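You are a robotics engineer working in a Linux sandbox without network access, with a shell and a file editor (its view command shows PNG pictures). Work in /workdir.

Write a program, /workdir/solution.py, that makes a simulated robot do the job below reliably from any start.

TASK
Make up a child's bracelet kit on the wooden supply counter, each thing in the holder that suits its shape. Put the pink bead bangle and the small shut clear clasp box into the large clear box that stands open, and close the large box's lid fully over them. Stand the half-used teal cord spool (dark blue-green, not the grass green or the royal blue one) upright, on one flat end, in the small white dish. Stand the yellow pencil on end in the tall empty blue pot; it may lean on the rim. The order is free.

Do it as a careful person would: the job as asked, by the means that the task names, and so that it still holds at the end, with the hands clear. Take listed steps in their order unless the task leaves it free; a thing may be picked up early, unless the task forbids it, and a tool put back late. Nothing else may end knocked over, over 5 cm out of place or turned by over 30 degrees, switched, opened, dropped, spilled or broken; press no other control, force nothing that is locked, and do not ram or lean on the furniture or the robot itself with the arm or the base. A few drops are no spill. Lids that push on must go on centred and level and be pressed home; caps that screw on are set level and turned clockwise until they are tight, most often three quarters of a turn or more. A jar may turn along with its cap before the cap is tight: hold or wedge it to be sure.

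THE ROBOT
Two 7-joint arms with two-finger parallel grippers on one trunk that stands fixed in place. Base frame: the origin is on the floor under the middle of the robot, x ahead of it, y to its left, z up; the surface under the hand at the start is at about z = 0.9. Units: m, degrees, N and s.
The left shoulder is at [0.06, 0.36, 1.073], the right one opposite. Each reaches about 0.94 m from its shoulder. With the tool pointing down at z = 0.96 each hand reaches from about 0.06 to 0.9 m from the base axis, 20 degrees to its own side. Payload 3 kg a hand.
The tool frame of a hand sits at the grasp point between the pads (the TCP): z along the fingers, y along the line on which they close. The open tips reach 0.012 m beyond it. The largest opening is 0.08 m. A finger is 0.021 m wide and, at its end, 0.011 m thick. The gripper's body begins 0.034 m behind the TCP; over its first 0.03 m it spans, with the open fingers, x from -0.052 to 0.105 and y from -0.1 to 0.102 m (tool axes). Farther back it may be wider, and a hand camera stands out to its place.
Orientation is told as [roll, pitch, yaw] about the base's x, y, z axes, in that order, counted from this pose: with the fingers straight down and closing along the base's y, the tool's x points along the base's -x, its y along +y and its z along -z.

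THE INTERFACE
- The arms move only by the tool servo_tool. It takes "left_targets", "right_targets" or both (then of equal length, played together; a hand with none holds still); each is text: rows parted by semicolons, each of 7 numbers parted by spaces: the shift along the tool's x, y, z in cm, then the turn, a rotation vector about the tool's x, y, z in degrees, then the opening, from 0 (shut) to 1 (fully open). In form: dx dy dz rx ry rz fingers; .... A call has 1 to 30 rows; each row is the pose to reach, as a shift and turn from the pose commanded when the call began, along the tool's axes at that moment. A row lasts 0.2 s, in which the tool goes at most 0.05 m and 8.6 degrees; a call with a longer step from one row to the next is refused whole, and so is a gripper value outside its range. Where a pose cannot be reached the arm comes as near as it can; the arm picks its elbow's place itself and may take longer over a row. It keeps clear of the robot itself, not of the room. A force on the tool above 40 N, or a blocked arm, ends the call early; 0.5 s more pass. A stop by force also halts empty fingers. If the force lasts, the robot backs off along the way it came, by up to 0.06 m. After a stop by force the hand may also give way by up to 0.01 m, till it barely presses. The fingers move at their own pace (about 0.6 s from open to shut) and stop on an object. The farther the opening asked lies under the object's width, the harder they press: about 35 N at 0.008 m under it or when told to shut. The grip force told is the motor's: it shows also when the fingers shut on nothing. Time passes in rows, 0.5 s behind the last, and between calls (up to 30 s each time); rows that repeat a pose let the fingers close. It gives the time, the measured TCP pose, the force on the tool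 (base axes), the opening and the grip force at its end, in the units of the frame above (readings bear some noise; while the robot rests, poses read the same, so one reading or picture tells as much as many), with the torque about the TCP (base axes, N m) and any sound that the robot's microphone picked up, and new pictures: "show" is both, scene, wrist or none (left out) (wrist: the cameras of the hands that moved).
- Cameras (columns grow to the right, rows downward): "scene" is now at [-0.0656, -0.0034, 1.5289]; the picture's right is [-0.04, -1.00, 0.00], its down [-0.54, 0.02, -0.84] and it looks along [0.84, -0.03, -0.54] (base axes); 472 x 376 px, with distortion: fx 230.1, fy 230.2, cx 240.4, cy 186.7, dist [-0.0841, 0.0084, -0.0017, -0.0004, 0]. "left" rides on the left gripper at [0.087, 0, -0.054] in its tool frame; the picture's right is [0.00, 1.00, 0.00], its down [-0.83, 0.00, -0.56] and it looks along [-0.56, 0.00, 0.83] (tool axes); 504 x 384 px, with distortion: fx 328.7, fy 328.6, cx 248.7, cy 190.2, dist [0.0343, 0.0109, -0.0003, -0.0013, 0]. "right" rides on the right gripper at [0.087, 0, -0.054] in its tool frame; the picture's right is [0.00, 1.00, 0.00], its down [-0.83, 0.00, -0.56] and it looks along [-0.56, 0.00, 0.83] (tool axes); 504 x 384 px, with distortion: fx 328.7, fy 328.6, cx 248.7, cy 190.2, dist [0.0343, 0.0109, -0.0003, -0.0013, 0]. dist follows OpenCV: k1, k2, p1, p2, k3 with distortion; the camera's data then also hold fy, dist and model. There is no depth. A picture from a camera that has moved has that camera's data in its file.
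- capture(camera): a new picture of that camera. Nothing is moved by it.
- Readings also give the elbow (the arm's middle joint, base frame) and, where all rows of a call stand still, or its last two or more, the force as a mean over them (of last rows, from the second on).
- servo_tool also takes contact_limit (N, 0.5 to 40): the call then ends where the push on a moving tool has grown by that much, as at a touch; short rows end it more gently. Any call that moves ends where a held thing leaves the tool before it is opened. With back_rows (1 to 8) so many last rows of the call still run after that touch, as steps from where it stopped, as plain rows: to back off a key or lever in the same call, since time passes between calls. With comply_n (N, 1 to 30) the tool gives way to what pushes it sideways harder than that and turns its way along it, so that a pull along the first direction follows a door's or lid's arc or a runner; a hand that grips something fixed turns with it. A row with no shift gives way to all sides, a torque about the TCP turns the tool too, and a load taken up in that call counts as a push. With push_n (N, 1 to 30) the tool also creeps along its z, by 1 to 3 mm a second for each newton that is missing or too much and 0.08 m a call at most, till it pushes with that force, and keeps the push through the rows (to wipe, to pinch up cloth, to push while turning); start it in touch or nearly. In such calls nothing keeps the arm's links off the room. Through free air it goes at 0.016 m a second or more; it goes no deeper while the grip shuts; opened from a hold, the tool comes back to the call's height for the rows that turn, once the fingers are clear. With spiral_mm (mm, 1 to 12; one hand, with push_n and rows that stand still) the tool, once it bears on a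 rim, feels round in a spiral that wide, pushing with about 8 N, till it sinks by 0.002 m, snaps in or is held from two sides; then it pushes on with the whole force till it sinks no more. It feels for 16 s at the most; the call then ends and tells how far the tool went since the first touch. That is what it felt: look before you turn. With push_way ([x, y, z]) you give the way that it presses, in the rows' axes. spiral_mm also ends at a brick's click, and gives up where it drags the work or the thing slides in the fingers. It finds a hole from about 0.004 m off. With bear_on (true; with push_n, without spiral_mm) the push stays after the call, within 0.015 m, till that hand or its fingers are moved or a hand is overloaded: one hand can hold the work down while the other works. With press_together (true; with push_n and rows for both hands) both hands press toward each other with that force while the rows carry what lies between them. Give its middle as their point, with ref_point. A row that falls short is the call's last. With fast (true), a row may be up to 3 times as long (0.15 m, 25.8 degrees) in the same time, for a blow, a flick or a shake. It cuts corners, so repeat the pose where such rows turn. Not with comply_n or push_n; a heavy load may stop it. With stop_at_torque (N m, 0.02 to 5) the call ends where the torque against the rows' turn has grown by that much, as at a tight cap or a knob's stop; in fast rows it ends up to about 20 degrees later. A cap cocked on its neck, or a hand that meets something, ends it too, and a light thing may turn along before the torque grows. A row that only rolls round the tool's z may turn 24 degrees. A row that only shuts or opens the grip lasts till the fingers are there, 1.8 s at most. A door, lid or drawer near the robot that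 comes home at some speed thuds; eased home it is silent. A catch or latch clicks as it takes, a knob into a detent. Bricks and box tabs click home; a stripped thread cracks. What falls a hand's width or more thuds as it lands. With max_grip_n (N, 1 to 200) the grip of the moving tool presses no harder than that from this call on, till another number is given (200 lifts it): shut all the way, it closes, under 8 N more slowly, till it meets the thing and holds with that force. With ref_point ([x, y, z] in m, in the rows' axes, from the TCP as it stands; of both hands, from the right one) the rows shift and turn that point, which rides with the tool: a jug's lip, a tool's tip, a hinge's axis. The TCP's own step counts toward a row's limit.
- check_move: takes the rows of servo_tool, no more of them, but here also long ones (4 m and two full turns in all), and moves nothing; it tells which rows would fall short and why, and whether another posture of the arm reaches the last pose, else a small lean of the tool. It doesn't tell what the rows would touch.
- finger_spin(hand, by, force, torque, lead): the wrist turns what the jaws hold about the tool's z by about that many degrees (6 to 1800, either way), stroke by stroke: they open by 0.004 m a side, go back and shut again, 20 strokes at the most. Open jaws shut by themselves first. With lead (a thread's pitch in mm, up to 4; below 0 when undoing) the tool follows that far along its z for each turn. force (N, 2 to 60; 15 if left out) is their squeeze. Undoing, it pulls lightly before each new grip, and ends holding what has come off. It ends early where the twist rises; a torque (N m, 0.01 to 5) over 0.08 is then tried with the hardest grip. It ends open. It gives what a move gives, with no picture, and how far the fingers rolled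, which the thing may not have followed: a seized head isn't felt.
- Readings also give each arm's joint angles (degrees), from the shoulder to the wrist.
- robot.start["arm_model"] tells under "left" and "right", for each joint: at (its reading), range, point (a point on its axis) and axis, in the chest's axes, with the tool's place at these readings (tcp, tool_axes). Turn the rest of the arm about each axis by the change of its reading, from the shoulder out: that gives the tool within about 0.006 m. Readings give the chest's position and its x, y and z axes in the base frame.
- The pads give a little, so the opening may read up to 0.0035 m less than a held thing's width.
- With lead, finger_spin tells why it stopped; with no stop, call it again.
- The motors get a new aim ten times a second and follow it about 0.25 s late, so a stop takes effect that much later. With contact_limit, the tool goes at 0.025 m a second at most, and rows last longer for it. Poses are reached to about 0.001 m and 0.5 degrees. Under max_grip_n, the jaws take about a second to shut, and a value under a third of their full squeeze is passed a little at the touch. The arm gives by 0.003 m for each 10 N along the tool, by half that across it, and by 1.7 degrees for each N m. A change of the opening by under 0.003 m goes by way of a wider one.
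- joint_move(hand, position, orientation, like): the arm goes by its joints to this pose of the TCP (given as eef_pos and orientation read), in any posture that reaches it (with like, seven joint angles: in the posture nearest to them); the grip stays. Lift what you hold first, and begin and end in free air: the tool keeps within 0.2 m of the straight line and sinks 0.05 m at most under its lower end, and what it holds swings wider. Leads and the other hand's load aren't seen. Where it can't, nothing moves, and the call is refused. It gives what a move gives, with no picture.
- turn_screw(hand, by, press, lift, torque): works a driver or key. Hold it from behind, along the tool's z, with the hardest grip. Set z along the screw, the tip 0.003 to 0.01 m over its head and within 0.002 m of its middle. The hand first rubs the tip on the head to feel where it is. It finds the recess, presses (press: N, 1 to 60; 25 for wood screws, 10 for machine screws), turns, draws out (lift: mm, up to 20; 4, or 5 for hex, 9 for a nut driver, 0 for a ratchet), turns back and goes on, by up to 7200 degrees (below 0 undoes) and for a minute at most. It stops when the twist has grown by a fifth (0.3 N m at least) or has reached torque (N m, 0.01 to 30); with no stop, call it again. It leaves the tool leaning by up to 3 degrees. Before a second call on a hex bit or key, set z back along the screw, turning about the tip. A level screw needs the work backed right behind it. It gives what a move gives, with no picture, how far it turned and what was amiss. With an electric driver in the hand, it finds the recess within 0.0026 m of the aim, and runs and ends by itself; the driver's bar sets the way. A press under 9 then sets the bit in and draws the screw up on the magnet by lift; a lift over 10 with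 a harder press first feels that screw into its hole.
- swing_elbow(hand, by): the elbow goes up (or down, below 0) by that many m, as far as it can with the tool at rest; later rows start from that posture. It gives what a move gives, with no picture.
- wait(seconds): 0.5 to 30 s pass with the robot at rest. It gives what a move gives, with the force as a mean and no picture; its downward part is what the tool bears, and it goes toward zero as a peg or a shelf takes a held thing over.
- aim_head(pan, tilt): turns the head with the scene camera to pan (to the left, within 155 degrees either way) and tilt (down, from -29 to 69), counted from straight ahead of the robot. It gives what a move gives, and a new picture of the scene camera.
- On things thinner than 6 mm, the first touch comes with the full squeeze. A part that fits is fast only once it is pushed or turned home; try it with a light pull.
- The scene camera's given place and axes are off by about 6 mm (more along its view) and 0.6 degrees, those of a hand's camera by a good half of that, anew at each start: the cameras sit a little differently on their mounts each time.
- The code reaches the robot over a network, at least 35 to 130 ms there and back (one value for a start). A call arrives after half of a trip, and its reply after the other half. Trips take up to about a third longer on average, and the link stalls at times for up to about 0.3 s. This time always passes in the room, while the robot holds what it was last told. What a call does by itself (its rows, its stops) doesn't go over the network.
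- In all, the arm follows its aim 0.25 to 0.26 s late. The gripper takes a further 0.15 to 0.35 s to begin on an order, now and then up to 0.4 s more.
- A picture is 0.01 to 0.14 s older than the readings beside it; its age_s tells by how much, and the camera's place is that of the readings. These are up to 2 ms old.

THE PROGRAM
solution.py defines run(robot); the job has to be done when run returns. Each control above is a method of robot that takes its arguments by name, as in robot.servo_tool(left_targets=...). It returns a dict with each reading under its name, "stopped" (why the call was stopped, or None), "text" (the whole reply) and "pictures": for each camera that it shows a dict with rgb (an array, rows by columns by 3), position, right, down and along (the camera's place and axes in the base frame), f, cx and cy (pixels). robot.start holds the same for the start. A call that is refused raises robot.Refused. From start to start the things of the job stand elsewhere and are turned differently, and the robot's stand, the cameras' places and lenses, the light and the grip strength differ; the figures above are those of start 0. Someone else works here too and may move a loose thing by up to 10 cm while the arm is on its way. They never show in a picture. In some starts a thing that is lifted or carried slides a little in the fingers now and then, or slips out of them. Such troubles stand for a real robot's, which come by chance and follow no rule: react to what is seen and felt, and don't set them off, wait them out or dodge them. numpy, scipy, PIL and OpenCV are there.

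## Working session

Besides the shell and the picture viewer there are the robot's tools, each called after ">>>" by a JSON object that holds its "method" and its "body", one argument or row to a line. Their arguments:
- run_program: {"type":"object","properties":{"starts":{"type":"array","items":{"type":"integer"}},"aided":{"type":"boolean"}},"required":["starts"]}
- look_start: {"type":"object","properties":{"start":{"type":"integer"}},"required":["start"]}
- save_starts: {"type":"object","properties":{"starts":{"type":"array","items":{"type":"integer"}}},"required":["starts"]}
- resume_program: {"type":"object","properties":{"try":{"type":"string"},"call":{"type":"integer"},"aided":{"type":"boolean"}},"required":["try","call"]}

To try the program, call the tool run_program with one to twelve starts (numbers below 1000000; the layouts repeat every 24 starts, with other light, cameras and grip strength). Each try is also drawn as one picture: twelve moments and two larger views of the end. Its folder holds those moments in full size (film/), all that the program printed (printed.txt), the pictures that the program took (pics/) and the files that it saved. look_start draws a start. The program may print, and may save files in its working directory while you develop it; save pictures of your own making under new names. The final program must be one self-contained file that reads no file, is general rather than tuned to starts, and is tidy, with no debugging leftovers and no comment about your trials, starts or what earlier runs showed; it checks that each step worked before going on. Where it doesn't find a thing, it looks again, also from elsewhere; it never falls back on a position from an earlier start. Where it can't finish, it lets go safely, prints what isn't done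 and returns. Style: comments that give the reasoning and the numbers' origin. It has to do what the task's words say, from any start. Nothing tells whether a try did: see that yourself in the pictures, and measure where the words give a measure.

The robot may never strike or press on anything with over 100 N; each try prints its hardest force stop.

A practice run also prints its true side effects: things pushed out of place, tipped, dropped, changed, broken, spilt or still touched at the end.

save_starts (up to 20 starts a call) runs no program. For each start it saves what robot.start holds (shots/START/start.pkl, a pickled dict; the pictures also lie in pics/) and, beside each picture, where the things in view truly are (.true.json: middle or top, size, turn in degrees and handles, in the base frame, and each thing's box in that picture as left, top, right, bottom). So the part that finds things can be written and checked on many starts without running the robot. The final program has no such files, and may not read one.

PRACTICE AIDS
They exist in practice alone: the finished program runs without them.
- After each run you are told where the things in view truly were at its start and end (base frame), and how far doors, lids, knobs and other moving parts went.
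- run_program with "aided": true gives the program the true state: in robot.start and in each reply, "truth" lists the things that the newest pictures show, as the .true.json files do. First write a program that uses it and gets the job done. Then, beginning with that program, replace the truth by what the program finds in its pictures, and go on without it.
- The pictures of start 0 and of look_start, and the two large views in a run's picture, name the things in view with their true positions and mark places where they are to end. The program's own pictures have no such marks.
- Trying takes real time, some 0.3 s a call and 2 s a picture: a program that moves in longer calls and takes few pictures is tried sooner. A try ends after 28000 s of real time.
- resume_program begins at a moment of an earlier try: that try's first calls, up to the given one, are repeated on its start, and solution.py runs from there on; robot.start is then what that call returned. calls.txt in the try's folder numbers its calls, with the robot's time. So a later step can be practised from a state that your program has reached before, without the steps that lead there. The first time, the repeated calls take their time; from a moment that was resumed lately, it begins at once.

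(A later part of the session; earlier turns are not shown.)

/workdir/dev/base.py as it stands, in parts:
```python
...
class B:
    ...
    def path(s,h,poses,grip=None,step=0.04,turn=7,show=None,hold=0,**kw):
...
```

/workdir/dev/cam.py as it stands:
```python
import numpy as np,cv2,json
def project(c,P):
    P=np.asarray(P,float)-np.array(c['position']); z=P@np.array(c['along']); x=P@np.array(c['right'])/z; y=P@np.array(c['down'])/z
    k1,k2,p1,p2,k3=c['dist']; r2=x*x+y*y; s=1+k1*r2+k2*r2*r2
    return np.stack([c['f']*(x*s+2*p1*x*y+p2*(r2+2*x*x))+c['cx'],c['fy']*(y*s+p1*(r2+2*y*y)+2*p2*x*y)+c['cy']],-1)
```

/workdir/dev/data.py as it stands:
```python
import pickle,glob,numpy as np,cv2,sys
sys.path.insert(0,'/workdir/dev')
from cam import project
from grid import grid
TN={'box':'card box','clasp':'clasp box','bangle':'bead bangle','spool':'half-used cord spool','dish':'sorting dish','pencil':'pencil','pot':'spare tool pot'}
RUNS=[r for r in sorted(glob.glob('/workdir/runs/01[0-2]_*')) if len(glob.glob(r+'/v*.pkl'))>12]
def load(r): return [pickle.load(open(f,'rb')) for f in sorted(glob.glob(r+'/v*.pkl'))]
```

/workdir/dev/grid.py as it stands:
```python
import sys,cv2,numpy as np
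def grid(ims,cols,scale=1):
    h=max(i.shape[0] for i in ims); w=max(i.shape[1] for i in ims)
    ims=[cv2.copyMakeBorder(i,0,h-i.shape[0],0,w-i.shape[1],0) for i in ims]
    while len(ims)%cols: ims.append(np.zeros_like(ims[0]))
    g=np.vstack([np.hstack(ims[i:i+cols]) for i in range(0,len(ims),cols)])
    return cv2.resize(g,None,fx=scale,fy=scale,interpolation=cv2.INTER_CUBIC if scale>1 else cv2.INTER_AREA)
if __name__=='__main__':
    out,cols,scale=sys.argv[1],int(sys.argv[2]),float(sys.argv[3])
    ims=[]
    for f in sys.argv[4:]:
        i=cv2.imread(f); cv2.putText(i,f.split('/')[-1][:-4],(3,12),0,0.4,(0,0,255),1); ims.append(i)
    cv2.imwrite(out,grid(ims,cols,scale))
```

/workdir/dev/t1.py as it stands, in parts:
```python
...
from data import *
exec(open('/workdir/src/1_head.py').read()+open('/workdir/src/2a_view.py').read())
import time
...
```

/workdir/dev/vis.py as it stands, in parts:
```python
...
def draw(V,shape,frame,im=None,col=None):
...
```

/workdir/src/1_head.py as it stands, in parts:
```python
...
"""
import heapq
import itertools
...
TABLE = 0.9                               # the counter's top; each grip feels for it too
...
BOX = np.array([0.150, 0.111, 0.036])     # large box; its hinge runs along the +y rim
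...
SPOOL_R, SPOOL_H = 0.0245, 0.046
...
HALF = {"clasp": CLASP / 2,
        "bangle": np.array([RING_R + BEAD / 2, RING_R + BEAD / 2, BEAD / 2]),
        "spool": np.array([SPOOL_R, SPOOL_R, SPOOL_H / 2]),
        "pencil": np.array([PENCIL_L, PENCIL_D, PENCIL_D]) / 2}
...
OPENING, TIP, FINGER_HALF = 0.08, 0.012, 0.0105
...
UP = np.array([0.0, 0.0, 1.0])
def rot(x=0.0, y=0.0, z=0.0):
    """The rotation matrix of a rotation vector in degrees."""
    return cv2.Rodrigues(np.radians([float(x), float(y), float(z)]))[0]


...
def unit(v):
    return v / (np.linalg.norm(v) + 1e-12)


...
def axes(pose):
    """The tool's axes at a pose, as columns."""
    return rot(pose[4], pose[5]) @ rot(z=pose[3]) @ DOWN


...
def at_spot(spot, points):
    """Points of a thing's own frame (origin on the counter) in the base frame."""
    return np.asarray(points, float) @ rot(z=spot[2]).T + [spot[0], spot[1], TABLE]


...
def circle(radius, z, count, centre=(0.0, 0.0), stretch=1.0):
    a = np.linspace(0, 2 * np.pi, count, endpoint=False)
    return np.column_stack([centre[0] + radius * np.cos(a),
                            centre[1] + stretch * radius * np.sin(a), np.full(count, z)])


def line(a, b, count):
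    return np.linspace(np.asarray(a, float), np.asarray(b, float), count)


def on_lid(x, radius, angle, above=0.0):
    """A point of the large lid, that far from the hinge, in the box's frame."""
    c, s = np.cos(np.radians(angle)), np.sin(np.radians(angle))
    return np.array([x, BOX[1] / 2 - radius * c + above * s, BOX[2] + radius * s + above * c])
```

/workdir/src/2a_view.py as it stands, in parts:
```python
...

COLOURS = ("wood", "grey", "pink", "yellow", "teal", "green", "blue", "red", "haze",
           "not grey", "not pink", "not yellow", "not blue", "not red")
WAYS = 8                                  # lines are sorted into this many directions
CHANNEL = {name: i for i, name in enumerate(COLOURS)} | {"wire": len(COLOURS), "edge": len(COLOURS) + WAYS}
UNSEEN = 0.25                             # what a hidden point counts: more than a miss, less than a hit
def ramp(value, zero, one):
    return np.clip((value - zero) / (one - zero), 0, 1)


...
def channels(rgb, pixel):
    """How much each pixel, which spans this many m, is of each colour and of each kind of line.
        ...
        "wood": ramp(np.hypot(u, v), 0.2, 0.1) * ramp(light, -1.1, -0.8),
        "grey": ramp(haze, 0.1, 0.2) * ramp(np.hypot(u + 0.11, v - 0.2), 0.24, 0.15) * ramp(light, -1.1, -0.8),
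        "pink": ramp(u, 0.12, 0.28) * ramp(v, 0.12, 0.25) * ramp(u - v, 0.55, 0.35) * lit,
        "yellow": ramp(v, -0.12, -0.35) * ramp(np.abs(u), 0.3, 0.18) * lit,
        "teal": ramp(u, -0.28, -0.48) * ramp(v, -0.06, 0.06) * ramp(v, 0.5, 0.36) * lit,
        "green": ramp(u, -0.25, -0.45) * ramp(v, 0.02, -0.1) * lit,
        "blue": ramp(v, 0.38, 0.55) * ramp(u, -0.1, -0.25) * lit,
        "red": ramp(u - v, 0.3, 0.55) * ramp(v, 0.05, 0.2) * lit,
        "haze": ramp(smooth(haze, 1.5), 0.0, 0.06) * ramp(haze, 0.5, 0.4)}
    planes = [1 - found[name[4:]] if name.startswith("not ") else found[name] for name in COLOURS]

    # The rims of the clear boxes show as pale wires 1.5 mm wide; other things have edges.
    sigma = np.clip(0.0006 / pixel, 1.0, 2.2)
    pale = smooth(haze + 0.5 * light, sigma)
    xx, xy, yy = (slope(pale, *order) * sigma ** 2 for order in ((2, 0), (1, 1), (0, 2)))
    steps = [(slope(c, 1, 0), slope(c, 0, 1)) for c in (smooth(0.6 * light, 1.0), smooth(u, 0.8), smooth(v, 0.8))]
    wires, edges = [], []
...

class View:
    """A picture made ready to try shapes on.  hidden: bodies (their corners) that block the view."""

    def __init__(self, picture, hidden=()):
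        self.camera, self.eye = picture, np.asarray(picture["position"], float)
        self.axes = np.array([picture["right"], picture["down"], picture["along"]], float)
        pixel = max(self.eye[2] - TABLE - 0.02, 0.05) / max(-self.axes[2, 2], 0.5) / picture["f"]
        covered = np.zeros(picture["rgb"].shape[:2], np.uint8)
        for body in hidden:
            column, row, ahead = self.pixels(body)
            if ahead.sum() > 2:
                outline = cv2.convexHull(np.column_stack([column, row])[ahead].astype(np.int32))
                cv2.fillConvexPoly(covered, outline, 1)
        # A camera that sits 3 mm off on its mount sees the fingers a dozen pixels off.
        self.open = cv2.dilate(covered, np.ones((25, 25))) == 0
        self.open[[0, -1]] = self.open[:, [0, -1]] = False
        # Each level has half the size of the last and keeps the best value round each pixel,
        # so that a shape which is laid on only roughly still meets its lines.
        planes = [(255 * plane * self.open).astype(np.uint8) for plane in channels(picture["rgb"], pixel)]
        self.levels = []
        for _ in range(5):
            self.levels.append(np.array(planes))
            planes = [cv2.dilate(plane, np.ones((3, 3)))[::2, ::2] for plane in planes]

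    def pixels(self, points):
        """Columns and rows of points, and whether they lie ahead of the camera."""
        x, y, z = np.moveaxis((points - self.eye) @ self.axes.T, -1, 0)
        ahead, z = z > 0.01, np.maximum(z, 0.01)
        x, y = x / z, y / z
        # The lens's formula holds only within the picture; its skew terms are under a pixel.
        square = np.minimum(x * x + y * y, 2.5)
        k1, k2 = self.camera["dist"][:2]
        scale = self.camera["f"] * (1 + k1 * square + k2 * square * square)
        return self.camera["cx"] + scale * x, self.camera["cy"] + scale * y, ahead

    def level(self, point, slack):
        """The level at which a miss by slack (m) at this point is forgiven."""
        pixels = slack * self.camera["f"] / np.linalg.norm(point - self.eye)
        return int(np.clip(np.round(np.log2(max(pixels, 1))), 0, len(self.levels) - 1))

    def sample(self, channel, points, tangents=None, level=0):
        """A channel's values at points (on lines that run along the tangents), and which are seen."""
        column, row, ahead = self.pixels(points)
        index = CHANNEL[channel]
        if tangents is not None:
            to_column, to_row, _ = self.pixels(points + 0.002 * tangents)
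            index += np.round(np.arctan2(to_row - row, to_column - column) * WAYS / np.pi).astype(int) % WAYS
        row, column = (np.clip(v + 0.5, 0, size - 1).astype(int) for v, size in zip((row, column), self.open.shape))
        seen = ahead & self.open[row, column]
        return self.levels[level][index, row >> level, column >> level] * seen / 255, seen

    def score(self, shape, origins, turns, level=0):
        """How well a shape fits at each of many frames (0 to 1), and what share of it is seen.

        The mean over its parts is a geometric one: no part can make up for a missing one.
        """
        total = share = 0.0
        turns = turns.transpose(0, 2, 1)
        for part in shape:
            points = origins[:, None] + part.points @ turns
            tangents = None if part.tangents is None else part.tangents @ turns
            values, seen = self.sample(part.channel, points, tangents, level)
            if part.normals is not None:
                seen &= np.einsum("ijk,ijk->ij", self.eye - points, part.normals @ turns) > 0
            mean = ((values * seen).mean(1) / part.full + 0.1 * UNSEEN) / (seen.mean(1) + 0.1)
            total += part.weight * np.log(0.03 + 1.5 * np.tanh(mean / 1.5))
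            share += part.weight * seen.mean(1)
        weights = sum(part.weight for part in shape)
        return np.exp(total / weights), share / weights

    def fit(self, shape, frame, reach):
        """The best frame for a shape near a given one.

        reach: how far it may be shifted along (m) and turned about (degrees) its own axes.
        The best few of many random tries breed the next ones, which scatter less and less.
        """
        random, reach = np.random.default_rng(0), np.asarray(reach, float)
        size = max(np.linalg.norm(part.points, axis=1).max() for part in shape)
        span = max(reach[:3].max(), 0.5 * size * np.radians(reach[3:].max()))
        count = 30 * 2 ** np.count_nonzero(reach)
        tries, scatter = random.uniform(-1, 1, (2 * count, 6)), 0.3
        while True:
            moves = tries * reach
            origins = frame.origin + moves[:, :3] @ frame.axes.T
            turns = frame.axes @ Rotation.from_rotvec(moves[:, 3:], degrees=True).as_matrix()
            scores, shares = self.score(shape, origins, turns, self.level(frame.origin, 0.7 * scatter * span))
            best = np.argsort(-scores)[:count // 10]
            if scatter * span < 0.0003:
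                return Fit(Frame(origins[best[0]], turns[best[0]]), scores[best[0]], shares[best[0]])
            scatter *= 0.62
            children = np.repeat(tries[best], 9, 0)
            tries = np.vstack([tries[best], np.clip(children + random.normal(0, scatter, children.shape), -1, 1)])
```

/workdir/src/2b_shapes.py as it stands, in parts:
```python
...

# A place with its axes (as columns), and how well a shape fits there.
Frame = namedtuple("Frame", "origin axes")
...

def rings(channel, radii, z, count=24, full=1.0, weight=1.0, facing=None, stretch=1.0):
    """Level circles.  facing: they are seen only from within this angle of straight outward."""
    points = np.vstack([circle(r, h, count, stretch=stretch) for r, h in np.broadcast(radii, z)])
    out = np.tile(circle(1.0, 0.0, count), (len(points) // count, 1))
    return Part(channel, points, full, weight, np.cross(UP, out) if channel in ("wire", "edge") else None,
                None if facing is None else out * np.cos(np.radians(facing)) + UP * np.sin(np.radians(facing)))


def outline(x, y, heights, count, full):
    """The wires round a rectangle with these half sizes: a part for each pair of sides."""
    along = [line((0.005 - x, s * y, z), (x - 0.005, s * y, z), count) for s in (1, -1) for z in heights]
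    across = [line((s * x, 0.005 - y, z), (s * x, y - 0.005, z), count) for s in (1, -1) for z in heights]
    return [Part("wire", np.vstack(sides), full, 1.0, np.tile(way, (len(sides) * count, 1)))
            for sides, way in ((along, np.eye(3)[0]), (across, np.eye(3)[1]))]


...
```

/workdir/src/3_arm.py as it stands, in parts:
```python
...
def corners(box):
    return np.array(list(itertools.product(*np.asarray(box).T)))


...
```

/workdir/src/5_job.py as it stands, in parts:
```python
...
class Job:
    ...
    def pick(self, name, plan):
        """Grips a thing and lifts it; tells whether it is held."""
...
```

```bash
cd /workdir/dev; cat > t5.py <<'E'
from vis import *
res=pickle.load(open('camoff.pkl','rb'))
def tips(p,w=.04):
    a,e,b,d,a2,d2=p; S=[]
    for s in(1,-1):
        for A,B in (((a,w+.002,e),(a,w+d-.002,e)),((a,w+d,e-.002),(a,w+d,.002-b)),((a-.003,w+d2,-b),(.003-a2,w+d2,-b)),((-a2,w+.003,-b),(-a2,w+d2-.002,-b))):
            A,B=np.multiply(A,[1,s,1]),np.multiply(B,[1,s,1])
            S.append(Part('edge',line(A,B,8),1,1,np.tile(unit(B-A),(8,1))))
    return S
obs=[]
for (r,side),off in res.items():
    for v in [v for v in load(r)[:7] if v['side']==side][:2]:
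        V=View(v['pic']); A=axes(v['pose']); V.eye=V.eye+A@off; obs.append((V,Frame(v['pose'][:3],A),v))
rng=np.random.default_rng(0)
def sc(p,l): 
    S=tips(p); return np.mean([V.score(S,f.origin[None],f.axes[None],l)[0][0] for V,f,v in obs[::2]])
p=np.array([.0085,.009,.009,.012,.0085,.012])
for l,st in((3,.001),(2,.0006),(2,.0004),(1,.0003),(1,.0002)):
    for k in range(6):
        c=[p+np.eye(6)[k]*d*st for d in range(-3,4)]; s=[sc(y,l) for y in c]; p=c[int(np.argmax(s))]
    print(p*1000,max(s))
cv2.imwrite('g.png',grid([cv2.resize(draw(V,tips(p),f)[260:,20:480],None,fx=2,fy=2) for V,f,v in obs[:20:2]],2,1))
E
time python3 t5.py
```

```text
[ 6.5 11.   6.  10.  10.5  9. ] 0.7329498193025047
[ 5.9 11.   4.2 10.   9.9  9. ] 0.778697051976672
[ 5.9 11.   4.2 10.   9.9  9. ] 0.778697051976672
[ 6.5 11.6  3.9 10.  10.5  8.7] 0.7213174939423611
[ 6.3 11.6  3.9 10.2 10.3  8.7] 0.7245174764078084
real	0m14.455s
user	0m13.048s
sys	0m1.607s
```

View /workdir/dev/g.png

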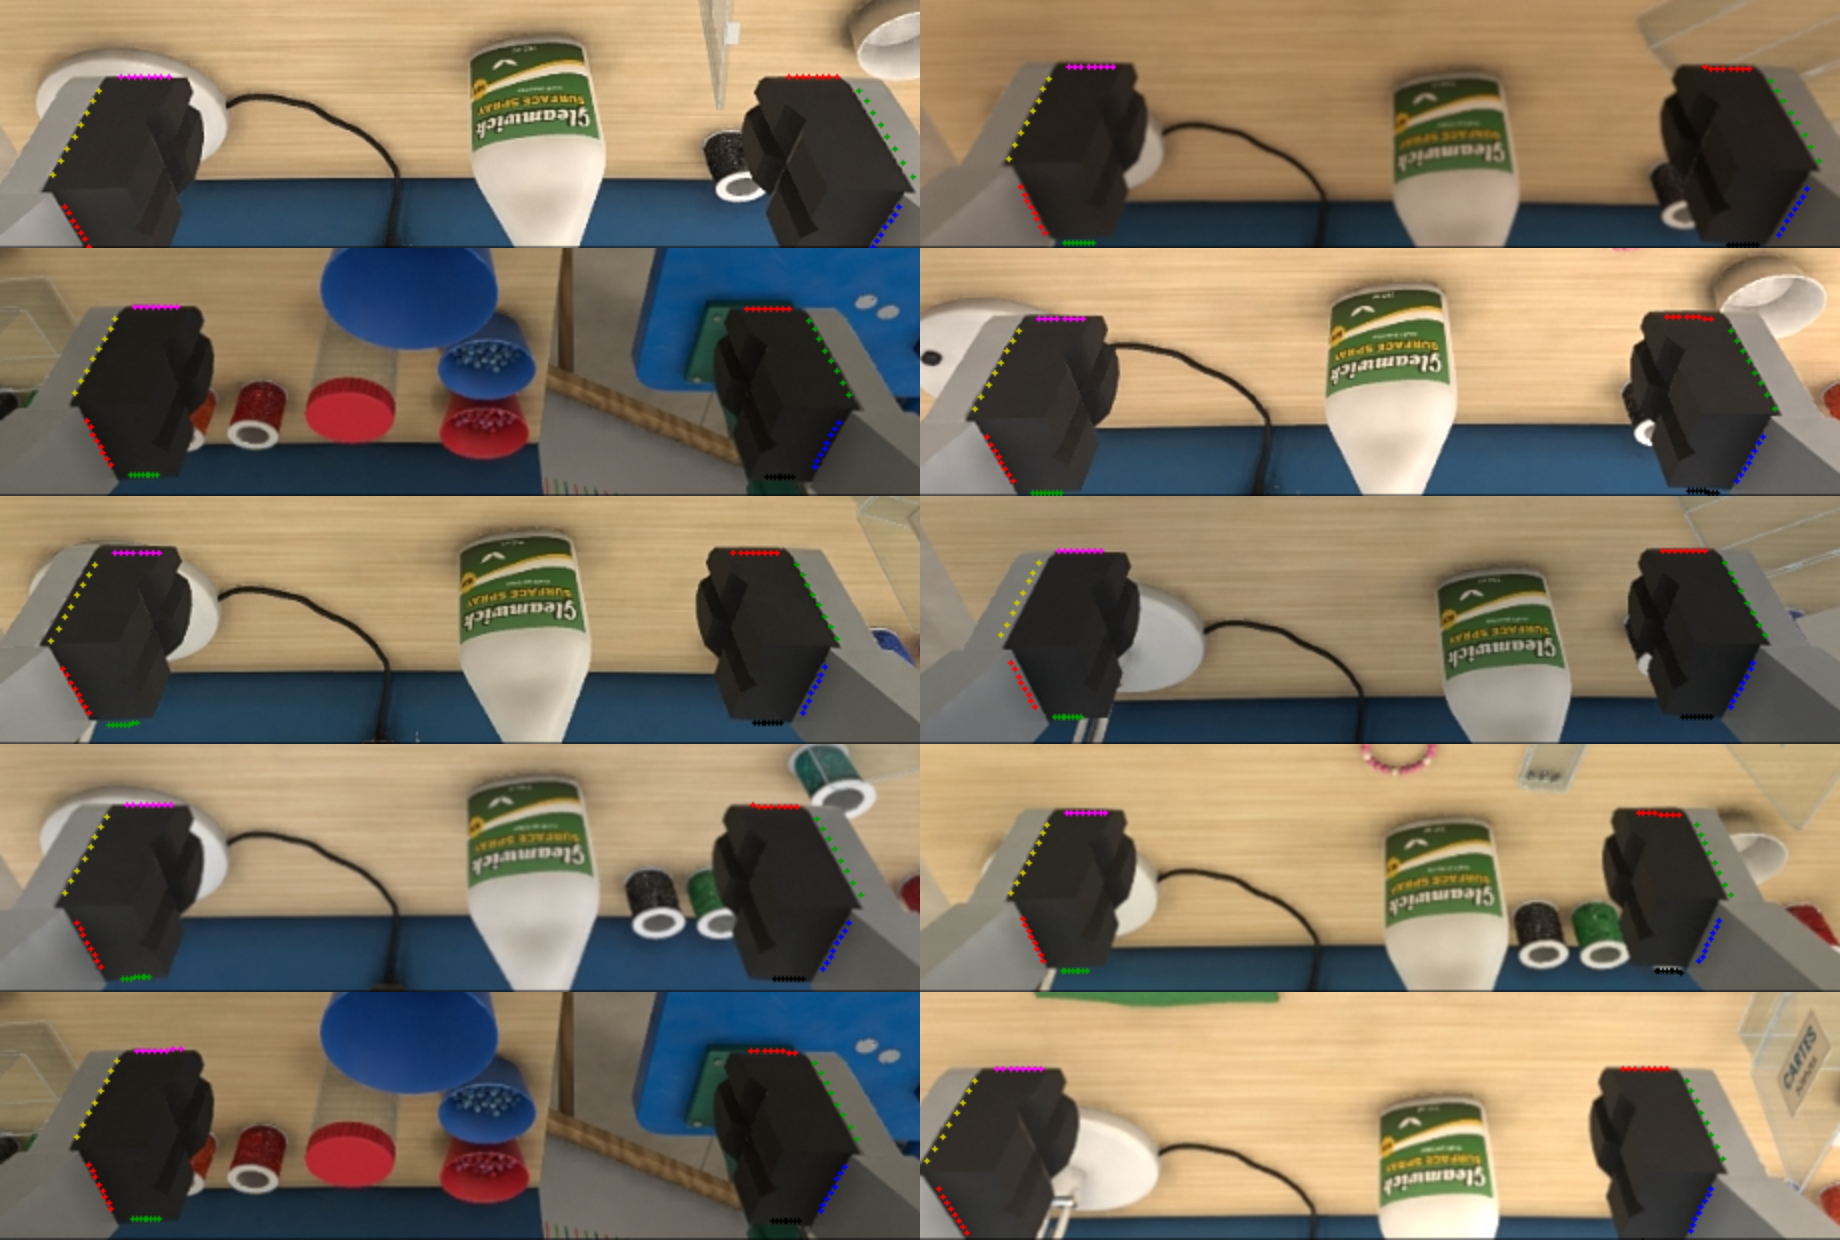

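```bash
cd /workdir; python3 - <<'E'
s=open('src/2a_view.py').read()
s=s.replace('''"red", "haze",
           "not grey",''','''"red", "dark", "haze",
           "not grey",''').replace('''        "haze": ramp(''','''        "dark": ramp(light, -0.9, -1.3),
        "haze": ramp(''')
open('src/2a_view.py','w').write(s)
E
cd dev; cat > t6.py <<'E'
from vis import *
res=pickle.load(open('camoff.pkl','rb'))
def tips(p,w=.04):
    a,e,b,d,a2,d2=p; S=[]
    for A,B in (((a,w+.002,e),(a,w+d-.002,e)),((a,w+d,e-.002),(a,w+d,.002-b)),((a-.003,w+d2,-b),(.003-a2,w+d2,-b)),((-a2,w+.003,-b),(-a2,w+d2-.002,-b))):
        P=np.vstack([line(A,B,10)*[1,s,1] for s in(1,-1)]); T=np.repeat([unit(np.subtract(B,A))*[1,s,1] for s in(1,-1)],10,0)
        S.append(Part('edge',P,1,1,T))
    S.append(Part('dark',np.vstack([line((a,w+.002,e-.002),(a,w+d-.0015,e-.002),4)*[1,s,1] for s in(1,-1)]+[line((a,w+d-.0015,e-.002),(a,w+d-.0015,-b+.002),4)*[1,s,1] for s in(1,-1)]),1,2))
    return S
obs=[]
for (r,side),off in res.items():
    for v in [v for v in load(r)[:7] if v['side']==side][:3]:
        V=View(v['pic']); A=axes(v['pose']); obs.append((V,Frame(v['pose'][:3],A),off))
p=np.array([6.3,11.6,3.9,10.2,10.3,8.7])/1000
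for it in range(3):
    F=[V.fit(tips(p),f,[.013,.013,.013,0,0,0]) for V,f,o in obs]
    E=np.array([(f.origin-g.frame.origin)@f.axes-o for (V,f,o),g in zip(obs,F)])*1000
    print(p*1000,'mean',E.mean(0),'sd',E.std(0),'max',abs(E).max(0),'score',np.min([g.score for g in F]),np.mean([g.score for g in F]))
    m=np.median(E,0)/1000
    G=[Frame(g.frame.origin+g.frame.axes@m,g.frame.axes) for g in F]
    def sc(p): 
        S=tips(p); return np.mean([V.score(S,f.origin[None],f.axes[None],0)[0][0] for (V,_,_),f in zip(obs[::2],G[::2])])
    for _ in range(2):
      for k in range(6):
        c=[p+np.eye(6)[k]*d*.00015 for d in range(-3,4)]; s=[sc(y) for y in c]; p=c[int(np.argmax(s))]
print(E.reshape(-1,9).round(1))
E
time python3 t6.py
```

```text
[ 6.3 11.6  3.9 10.2 10.3  8.7] mean [0.002 0.25  0.015] sd [0.542 0.504 0.332] max [1.172 1.189 0.956] score 0.6576391676886925 0.7990945442040676
[ 6.15 11.6   3.9  10.2  10.45  8.7 ] mean [-0.142  0.246  0.009] sd [0.502 0.504 0.348] max [1.259 1.13  1.006] score 0.654203614767976 0.79903426414731
[ 6.3  11.45  4.05 10.2  10.3   8.7 ] mean [-0.184  0.133 -0.025] sd [1.248 0.861 0.81 ] max [8.173 4.896 5.168] score 0.49339166231129117 0.7959113200506777
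[[ 0.3  0.5 -0.  -8.2 -4.9  5.2  0.2  0.9  0.1]
 [ 0.1  0.2 -0.7 -0.4  0.6 -0.4  0.   0.6 -0.6]
 [-0.3 -0.3  0.2 -0.3  0.1 -0.1 -0.4 -0.1  0.5]
 [-0.7  0.1 -0.1 -1.1  0.4 -0.4 -0.8  0.5 -0.1]
 [-1.   0.6 -0.3 -1.1  0.2 -0.6 -1.1  0.8 -0.4]
 [ 0.8 -0.3 -0.7  0.8 -0.2 -0.6  0.9  0.2 -0.1]
 [ 0.2  0.5 -0.2  0.7  0.5 -0.4  0.5  0.5 -0.4]
 [ 0.3  0.6 -1.2  0.   1.1 -0.5  0.3  0.9 -0.2]
 [ 0.4  0.3  0.  -0.   0.4 -0.3 -0.1  0.2 -0. ]
 [-0.1  0.4  0.1 -0.   0.9 -0.  -0.5  1.1  0.4]
 [-0.1 -1.   0.4 -0.1 -1.1  0.1 -0.1 -0.9  0.4]
 [ 0.9  0.3  0.4  0.6  0.3 -0.2  0.7  0.5 -0.1]
 [-0.3 -0.7  0.2 -0.9 -0.5  0.5 -0.5 -0.2  0.2]
 [ 0.2  0.   0.1  0.1  0.2 -0.2  0.4  0.5 -0. ]
 [ 0.5 -0.3 -0.6  0.6 -0.2 -0.2  0.5  0.1 -0.1]
 [-0.3  0.1 -0.2 -0.   0.4 -0.1 -0.4  0.7  0.2]
 [ 0.2  0.3 -0.2 -0.1  0.3 -0.4 -0.7  0.3 -0. ]]
real	0m24.227s
user	0m22.141s
sys	0m2.280s
```

```bash
cd /workdir; python3 - <<'E'
s=open('src/2a_view.py').read()
s=s[:s.index('class View:')]
s+='''class View:
    """A picture made ready to try shapes on.

    hidden: bodies (their corners) that block the view.  shift: how far the camera is known
    to sit from its given place.
    """

    def __init__(self, picture, hidden=(), shift=0.0):
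        self.camera, self.eye = picture, np.asarray(picture["position"], float) + shift
        self.axes = np.array([picture["right"], picture["down"], picture["along"]], float)
        self.distance = max(self.eye[2] - TABLE - 0.02, 0.05) / max(-self.axes[2, 2], 0.5)
        covered = np.zeros(picture["rgb"].shape[:2], np.uint8)
        for body in hidden:
            column, row, ahead = self.pixels(body)
            if ahead.sum() > 2:
                hull = cv2.convexHull(np.column_stack([column, row])[ahead].astype(np.int32))
                cv2.fillConvexPoly(covered, hull, 1)
        self.open = cv2.dilate(covered, np.ones((9, 9))) == 0
        self.open[[0, -1]] = self.open[:, [0, -1]] = False
        # Each level has half the size of the last and keeps the best value round each pixel,
        # so that a shape which is laid on only roughly still meets its lines.
        planes = channels(picture["rgb"], self.distance / picture["f"])
        planes = [(255 * plane * self.open).astype(np.uint8) for plane in planes]
        self.levels = []
        for _ in range(5):
            self.levels.append(np.array(planes))
            planes = [cv2.dilate(plane, np.ones((3, 3)))[::2, ::2] for plane in planes]

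    def pixels(self, points):
        """Columns and rows of points, and whether they lie ahead of the camera."""
        x, y, z = (np.float32(self.axes) @ np.float32(points - self.eye).reshape(-1, 3).T).reshape(3, *points.shape[:-1])
        ahead, z = z > 0.01, np.maximum(z, 0.01)
        x, y = x / z, y / z
        # The lens's formula holds only within the picture; its skew terms are under a pixel.
        square = np.minimum(x * x + y * y, 2.5)
        f, cx, cy, k1, k2 = np.float32([*(self.camera[key] for key in ("f", "cx", "cy")), *self.camera["dist"][:2]])
        scale = f * (1 + k1 * square + k2 * square * square)
        return cx + scale * x, cy + scale * y, ahead

    def sample(self, part, slack, distance):
        """A part's channel at its points, and which of them are seen.

        A miss by slack (m) is forgiven, counted at this distance from the camera.
        """
        level = int(np.clip(np.round(np.log2(slack * self.camera["f"] / distance + 1e-9)), 0, len(self.levels) - 1))
        column, row, seen = self.pixels(part.points)
        index = CHANNEL[part.channel]
        if part.tangents is not None:
            to_column, to_row, _ = self.pixels(part.points + 0.002 * part.tangents)
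            index += np.round(np.arctan2(to_row - row, to_column - column) * (WAYS / np.pi)).astype(int) % WAYS
        if part.normals is not None:
            seen &= np.einsum("...i,...i->...", self.eye - part.points, part.normals) > 0
        row, column = (np.clip(v + 0.5, 0, size - 1).astype(int) for v, size in zip((row, column), self.open.shape))
        seen &= self.open[row, column]
        return np.float32([self.levels[level][index, row >> level, column >> level] * seen / 255, seen])


# -------------------------------------------------------------------- fitting of shapes

# A shape is a list of parts: points of a thing at which a channel should show, at a mean of
# "full" in a plain view.  Points on lines have tangents; those seen from one side have normals.
Part = namedtuple("Part", "channel points full weight tangents normals", defaults=(1.0, 1.0, None, None))
# A place with its axes as columns; and how well a shape fits there, with the share of it seen.
Frame = namedtuple("Frame", "origin axes")
Fit = namedtuple("Fit", "frame score share")


def frame_at(spot, height=0.0):
    return Frame(at_spot(spot, height * UP), rot(z=spot[2]))


def spot_of(frame):
    return np.array([*frame.origin[:2], np.degrees(np.arctan2(frame.axes[1, 0], frame.axes[0, 0]))])


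def moved(shape, origin, turn):
    """A shape set into another frame, or into many at once."""
    def turned(vectors):
        return None if vectors is None else vectors @ np.swapaxes(turn, -1, -2)
    return [part._replace(points=np.expand_dims(origin, -2) + turned(part.points),
                          tangents=turned(part.tangents), normals=turned(part.normals)) for part in shape]


def rating(shape, tallies):
    """The score (1 for a plain view) and the share seen, from each part's (value, seen) per point.

    The mean over the parts is a geometric one: no part can make up for a missing one.
    """
    total = share = 0.0
    for part, (value, seen) in zip(shape, tallies):
        mean = (value / part.full + 0.1 * UNSEEN) / (seen + 0.1)
        total += part.weight * np.log(0.03 + 1.5 * np.tanh(mean / 1.5))
        share += part.weight * np.minimum(seen * (1 if part.normals is None else 2), 1)
    weights = sum(part.weight for part in shape)
    return np.exp(total / weights), share / weights


def rate(views, shape, origins, turns, slack=0.0):
    distances = [np.linalg.norm(view.eye - np.reshape(origins, (-1, 3))[0]) for view in views]
    return rating(shape, [sum(view.sample(part, slack, d) for view, d in zip(views, distances)).mean(-1)
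                          for part in moved(shape, origins, turns)])


def fit(views, shape, frame, reach):
    """The best frame for a shape near a given one.

    reach: how far it may be shifted along (m) and turned about (degrees) its own axes.
    The best of many random tries breed the next ones, which scatter less and less.
    """
    views = [view for view in views if rate([view], shape, *frame)[1] > 0.1]
    if not views:
        return Fit(frame, 0.0, 0.0)
    random, reach = np.random.default_rng(0), np.asarray(reach, float)
    size = max(np.linalg.norm(part.points, axis=1).max() for part in shape)
    span = max(reach[:3].max(), 0.5 * size * np.radians(reach[3:].max()))
    count = 40 * 2 ** np.count_nonzero(reach)
    tries, scatter = random.uniform(-1, 1, (2 * count, 6)), 0.3
    while True:
        moves = tries * reach
        origins = frame.origin + moves[:, :3] @ frame.axes.T
        turns = frame.axes @ Rotation.from_rotvec(moves[:, 3:], degrees=True).as_matrix()
        # Views from different places disagree by some 2 mm.
        scores, shares = rate(views, shape, origins, turns, max(0.7 * scatter * span, 0.002 * (len(views) > 1)))
        best = np.argsort(-scores)[:count // 10]
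        if scatter * span < 0.0004:
            return Fit(Frame(origins[best[0]], turns[best[0]]), scores[best[0]], shares[best[0]])
        scatter *= 0.62
        children = np.repeat(tries[best], 9, 0)
        tries = np.vstack([tries[best], np.clip(children + random.normal(0, scatter, children.shape), -1, 1)])


def search(views, shape, low, high, yaws, count=4):
    """The best few fits of a shape that stands anywhere between two corners on the counter.

    Each channel is charted from above at each height once; a shape's tally at all places is
    then a sum of shifted charts.  Its peaks are fitted closely.
    """
    cell = 0.005
    edge = int(max(np.hypot(*part.points[:, :2].T).max() for part in shape) / cell) + 2
    xs, ys = (np.arange(a - edge * cell, b + edge * cell, cell) for a, b in zip(low, high))
    ground = np.stack(np.meshgrid(xs, ys, [TABLE], indexing="ij"), -1)[:, :, 0]
    rows, columns = len(xs) - 2 * edge, len(ys) - 2 * edge

    @functools.cache
    def chart(channel, height, tangent, normal):
        part = Part(channel, ground + height * UP, 1, 1, tangent and np.array(tangent), normal and np.array(normal))
        return sum(view.sample(part, cell, view.distance) for view in views)

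    def tally(part):
        total = 0.0
        for k, point in enumerate(part.points):
            i, j = edge + np.round(point[:2] / cell).astype(int)
            ways = (v if v is None else tuple(np.round(1.6 * v[k])) for v in (part.tangents, part.normals))
            total += chart(part.channel, round(point[2] / cell) * cell, *ways)[:, i:i + rows, j:j + columns]
        return total / len(part.points)

    scores = np.array([rating(shape, map(tally, moved(shape, np.zeros(3), rot(z=yaw))))[0] for yaw in yaws])
    top = scores.max(0)
    peaks = np.argwhere(top == cv2.dilate(top, np.ones((7, 7))))
    fits = []
    for i, j in peaks[np.argsort(-top[tuple(peaks.T)])[:count]]:
        frame = Frame(ground[i + edge, j + edge], rot(z=yaws[np.argmax(scores[:, i, j])]))
        fits.append(fit(views, shape, frame, [0.009, 0.009, 0, 0, 0, 10 * (len(yaws) > 1)]))
    return sorted(fits, key=lambda f: -f.score)
'''
open('src/2a_view.py','w').write(s)
s=open('src/1_head.py').read()
s=s.replace("import heapq","import functools\nimport heapq")
open('src/1_head.py','w').write(s)
s=open('src/2b_shapes.py').read()
s=s[:s.index('# A place with its axes')]+s[s.index('def rings('):]
s+='''

def stroke(channel, a, b, count, full=1.0, weight=1.0):
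    """A straight line and its mirror image in y."""
    sides = [line(a, b, count) * [1, s, 1] for s in (1, -1)]
    tangents = np.repeat([unit(side[-1] - side[0]) for side in sides], count, 0)
    return Part(channel, np.vstack(sides), full, weight, tangents if channel in ("wire", "edge") else None)


# The outline of the dark fingertips at full opening, in the tool's frame.
FINGERTIPS = [stroke("edge", (0.0063, 0.042, 0.0116), (0.0063, 0.0482, 0.0116), 10),
              stroke("edge", (0.0063, 0.0502, 0.0096), (0.0063, 0.0502, -0.0019), 10),
              stroke("edge", (0.0033, 0.0487, -0.0039), (-0.0073, 0.0487, -0.0039), 10),
              stroke("edge", (-0.0103, 0.043, -0.0039), (-0.0103, 0.0467, -0.0039), 10),
              stroke("dark", (0.0063, 0.042, 0.0096), (0.0063, 0.0487, 0.0096), 4),
              stroke("dark", (0.0063, 0.0487, 0.0096), (0.0063, 0.0487, -0.0019), 4)]
'''
open('src/2b_shapes.py','w').write(s)
E
cat > dev/vis.py <<'E'
import sys,time; sys.path.insert(0,'/workdir/dev')
from data import *
import os
exec(''.join(open('/workdir/src/'+f).read() for f in sorted(os.listdir('/workdir/src')) if f[0] in '1234'))
np.set_printoptions(precision=3,suppress=True,linewidth=200)
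def hidden(v):
    pose=v['pose']; A=axes(pose); w=v['width']/2; H=[]
    for s in (1,-1):
        H.append(pose[:3]+corners([[-.0105,s*(w-.002),-.012],[.007,s*(w+.015),TIP]])@A.T)
        H.append(pose[:3]+np.vstack([corners([[-.0105,s*(w+.008),-.012],[.007,s*(w+.017),.0]]),corners([[-.012,s*(w+.012),-.04],[.009,s*(w+.03),-.034]])])@A.T)
    if v['hold'] and v['hold'][0] in('clasp','spool'):
        n,p,a=v['hold']
        pts=corners([-HALF[n]-.002,HALF[n]+.002]) if n=='clasp' else np.vstack([circle(SPOOL_R+.002,z,12) for z in(-.025,.025)])
        H.append(pose[:3]+(p+pts@a.T)@A.T)
    return H
try: CAL=pickle.load(open('/workdir/dev/cal.pkl','rb'))
except: CAL={}
_load=load
def load(r):
    L=_load(r)
    for side in('left','right'):
        if (r,side) not in CAL:
            o=[]
            for v in [v for v in L[:7] if v['side']==side]:
                f=Frame(v['pose'][:3],axes(v['pose'])); g=fit([View(v['pic'])],FINGERTIPS,f,[.013]*3+[0]*3); o.append((f.origin-g.frame.origin)@f.axes)
            CAL[r,side]=np.median(o,0); pickle.dump(CAL,open('/workdir/dev/cal.pkl','wb'))
    for i,v in enumerate(L): v['cal']=CAL[r,v['side']]; v['id']=r.split('/')[-1]+':%d'%i
    return L
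def view(v): return View(v['pic'],hidden(v),axes(v['pose'])@v['cal'])
def truth(v,n):
    t=v['T'][TN[n]]; return np.array([*t['centre'][:2],t['yaw']])
def draw(V,shape,frame,im=None,col=None):
    if im is None:
        im=np.ascontiguousarray(V.camera['rgb'][...,::-1]).copy(); im[~V.open]//=2
    for k,p in enumerate(moved(shape,*frame)):
        c,r,a=V.pixels(p.points); a=V.sample(p,0,1)[1]>0
        for x,y in zip(c[a],r[a]): cv2.circle(im,(int(x+.5),int(y+.5)),1,col or [(0,0,255),(0,160,0),(255,0,0),(0,0,0),(255,0,255),(0,200,200)][k%6],-1)
    return im
def parts(Vs,shape,frame,slack=0):
    out=[]
    for p in moved(shape,*frame):
        val,seen=sum(V.sample(p,slack,np.linalg.norm(V.eye-frame.origin)) for V in Vs)
        out.append(val.sum()/seen.sum() if seen.sum()>2 else np.nan)
    return np.array(out)
E
cat > dev/t2.py <<'E'
from vis import *
ALL=[v for r in RUNS for v in load(r)]
def dims(name,mk,x0,pick,step,reach=[.003,.003,0,0,0,2],n=16):
    vs=[v for v in ALL if pick(v)]; vs=vs[::max(1,len(vs)//n)][:n]
    Vs=[view(v) for v in vs]; fr=[frame_at(truth(v,name)) for v in vs]; x=np.array(x0,float)
    for it in range(3):
        F=[f if it==0 or reach is None else fit([V],mk(x),f,reach).frame for V,f in zip(Vs,fr)]
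        for _ in range(2):
          for k in range(len(x)):
            c=[x+np.eye(len(x))[k]*d*step for d in range(-5,6)]
            s=[np.mean([rate([V],mk(y),*f,.001*(it==0))[0] for V,f in zip(Vs,F)]) for y in c]
            x=c[int(np.argmax(s))]
    print(name,x*1000,max(s),np.nanmean([parts([V],mk(x),f) for V,f in zip(Vs,F)],0))
    print('   err',np.abs([1000*(spot_of(f)-truth(v,name))[:2] for f,v in zip(F,vs)]).max(0))
    return [draw(V,mk(x),f) for V,f in zip(Vs,F)][:4]
def flat(v,n): return TN[n] in v['now'] and v['T'][TN[n]]['foot_top_z'][0]<.9012 and v['T'][TN[n]]['tilt']<2
def lid(x,a):
    return [stroke('wire',on_lid(-x[0]+.005,x[1],a,x[3]),on_lid(x[0]-.005,x[1],a,x[3]),8)._replace(),]
def lid(x,ang):
    o=on_lid(0,BOX[1]/2,ang); return moved(outline(x[0],x[1],[0],12,1),o+rot(x=-ang)@[0,x[2],x[3]],rot(x=-ang))
a=[]
a+=dims('box',lambda x:outline(x[0],x[1],[x[2]],14,1)+outline(x[3],x[4],[x[5]],14,1),[.074,.054,.001,.074,.054,.035],lambda v:v['tag']==('box',) and v['hold'],.0003)
dims('clasp',lambda x:outline(x[0],x[1],x[2:],7,1),[.033,.021,.001,.009,.014],lambda v:v['tag']==('clasp',) and flat(v,'clasp'),.0003)
a+=dims('box',lambda x:lid(x,100.1),[.074,.054,0,0.001],lambda v:v['tag']==('box',) and not v['hold'] and v['T']['card box lid']['now']>90,.0005,None)
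dims('box',lambda x:lid(x,0),[.074,.054,0,0.003],lambda v:v['tag']==('box',) and not v['hold'] and v['T']['card box lid']['now']<3,.0005,None)
dims('spool',lambda x:[rings('edge',x[0],x[1]),rings('edge',x[2],x[1]),rings('edge',x[3],x[4],facing=-20)],[.0248,.046,.0163,.0248,.002],lambda v:v['tag']==('spool',) and flat(v,'spool'),.0003)
a+=dims('dish',lambda x:[rings('edge',x[0],x[1])],[.0425,.033],lambda v:v['tag']==('dish',),.0003)
a+=dims('pot',lambda x:[rings('edge',x[0],x[1],36),rings('edge',x[2],0,facing=-10)],[.06,.109,.044],lambda v:v['tag']=='survey' and TN['pot'] in v['now'] and v['side']=='left',.0005)
dims('pencil',lambda x:[stroke('edge',(-.06,x[0],.004),(.06,x[0],.004),10),stroke('yellow',(x[1]+.001,0,.005),(x[1]+.003,0,.005),3),stroke('not yellow',(x[1]-.003,0,.005),(x[1]-.001,0,.005),3),stroke('yellow',(x[2]-.003,0,.005),(x[2]-.001,0,.005),3),stroke('not yellow',(x[2]+.001,0,.005),(x[2]+.003,0,.005),3)],[.004,-.064,.068],lambda v:v['tag']==('pencil',) and flat(v,'pencil'),.0005,None)
dims('bangle',lambda x:[rings('pink',x[0],.004,40),rings('not pink',[x[0]-x[1],x[0]+x[1]],.004,40)],[.029,.005],lambda v:v['tag']==('bangle',) and flat(v,'bangle'),.0003)
cv2.imwrite('g.png',grid(a,4,.9))
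E
cd dev; time python3 t2.py
```

```text
box [73.7 54.   1.3 74.3 53.7 35.3] 0.7743355 [0.957 0.91  0.885 0.833]
   err [2.363 1.086]
clasp [33.3 21.3  1.3  9.3 13.1] 0.8251587 [0.921 0.979]
   err [1.168 1.555]
box [71.  56.5 -1.   1. ] 0.2775491 [0.346 0.241]
   err [0. 0.]
box [74. 54.  0.  1.] 0.5686429 [0.563 0.69 ]
   err [0. 0.]
spool [24.2 46.  15.4 23.3  2.3] 0.6003774 [0.895 0.873 0.916]
   err [1.794 1.287]
dish [41.3 33.6] 0.7522004 [0.878]
   err [1.438 1.479]
pot [ 58.  109.   45.5] 0.80721456 [0.972 0.972]
   err [2.588 2.675]
pencil [  2.5 -61.5  77.5] 0.48766196 [0.748 0.826 0.58  0.554 0.813]
   err [0. 0.]
bangle [29.  10.4] 0.78687716 [0.8 1. ]
   err [2.475 2.641]
real	1m18.232s
user	1m11.888s
sys	0m6.427s
```

View /workdir/dev/g.png

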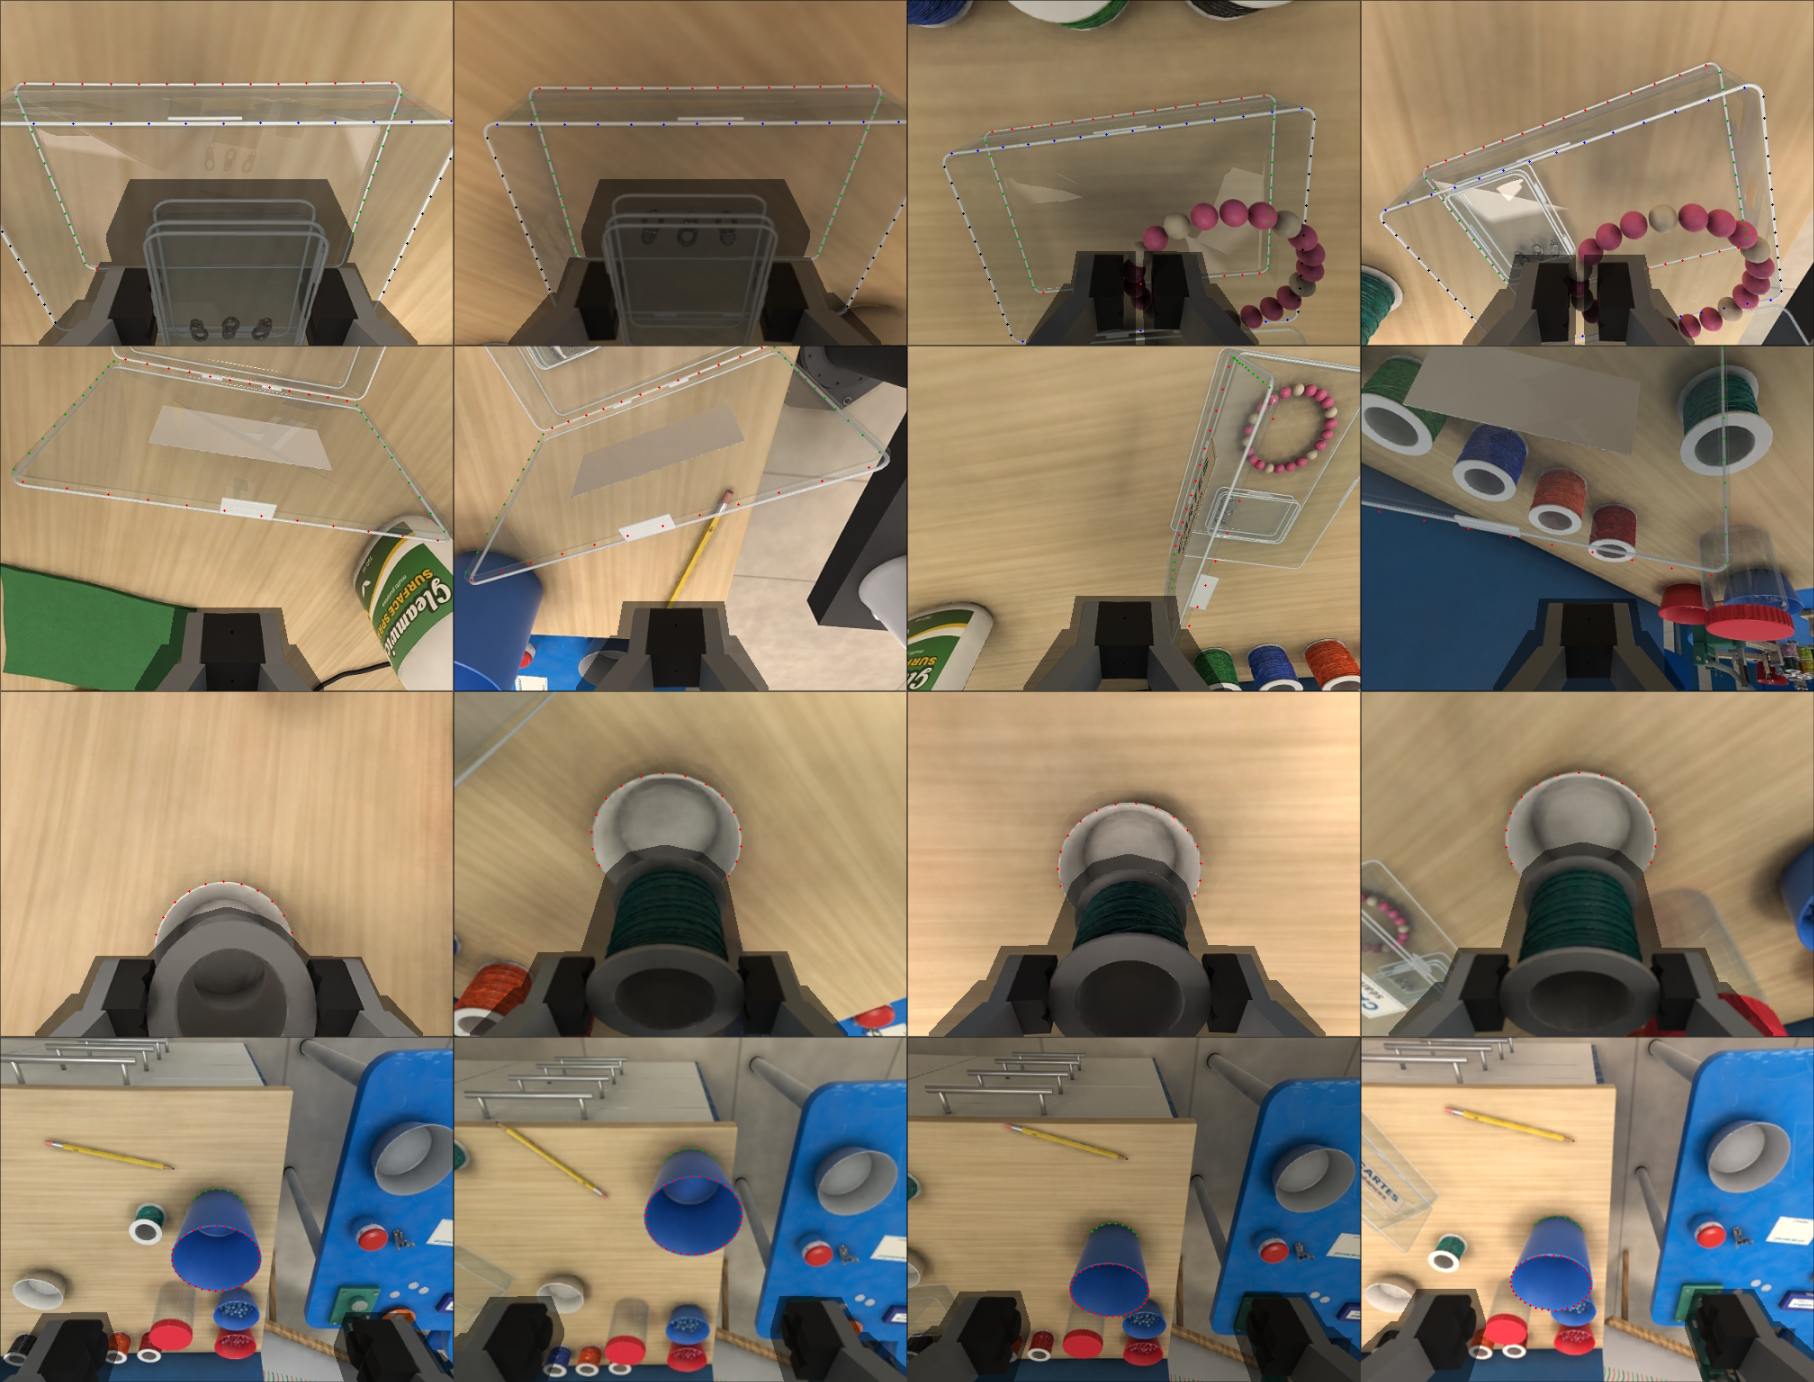

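```bash
cd /workdir/dev; cat > t7.py <<'E'
from vis import *
ALL=[v for r in RUNS for v in load(r)]
def flat(v,n): return TN[n] in v['now'] and v['T'][TN[n]]['foot_top_z'][0]<.9012 and v['T'][TN[n]]['tilt']<2
ims=[]
vs=[v for v in ALL if v['tag']==('pencil',) and flat(v,'pencil')][::3][:6]+[v for v in ALL if v['tag']=='survey' and flat(v,'pencil')][::9][:6]
for v in vs:
    V=view(v); X,Y=np.meshgrid(np.arange(-.1,.1,.00025),np.arange(-.012,.012,.00025))
    P=at_spot(truth(v,'pencil'),np.stack([X,Y,0*X+.004],-1)); c,r,a=V.pixels(P)
    im=cv2.remap(v['pic']['rgb'][...,::-1],c,r,cv2.INTER_LINEAR)
    L=V.levels[0]; ch=np.dstack([L[CHANNEL[k]] for k in('grey','yellow','wood')]); ch[...,2]//=3
    im2=cv2.remap(ch,c,r,cv2.INTER_LINEAR)
    for i in (im,im2):
        for k in range(0,800,40): i[:8 if k%200 else 16,k]=255
    ims+=[im,im2]
cv2.imwrite('g.png',grid(ims,2,1))
E
python3 t7.py; cp g.png m0.png; cd ..; python3 dev/grid.py dev/m1.png 3 1.4 shots/{9,11,17,19,3,16}/pics/000_scene.png
```

```text
(no output)
```

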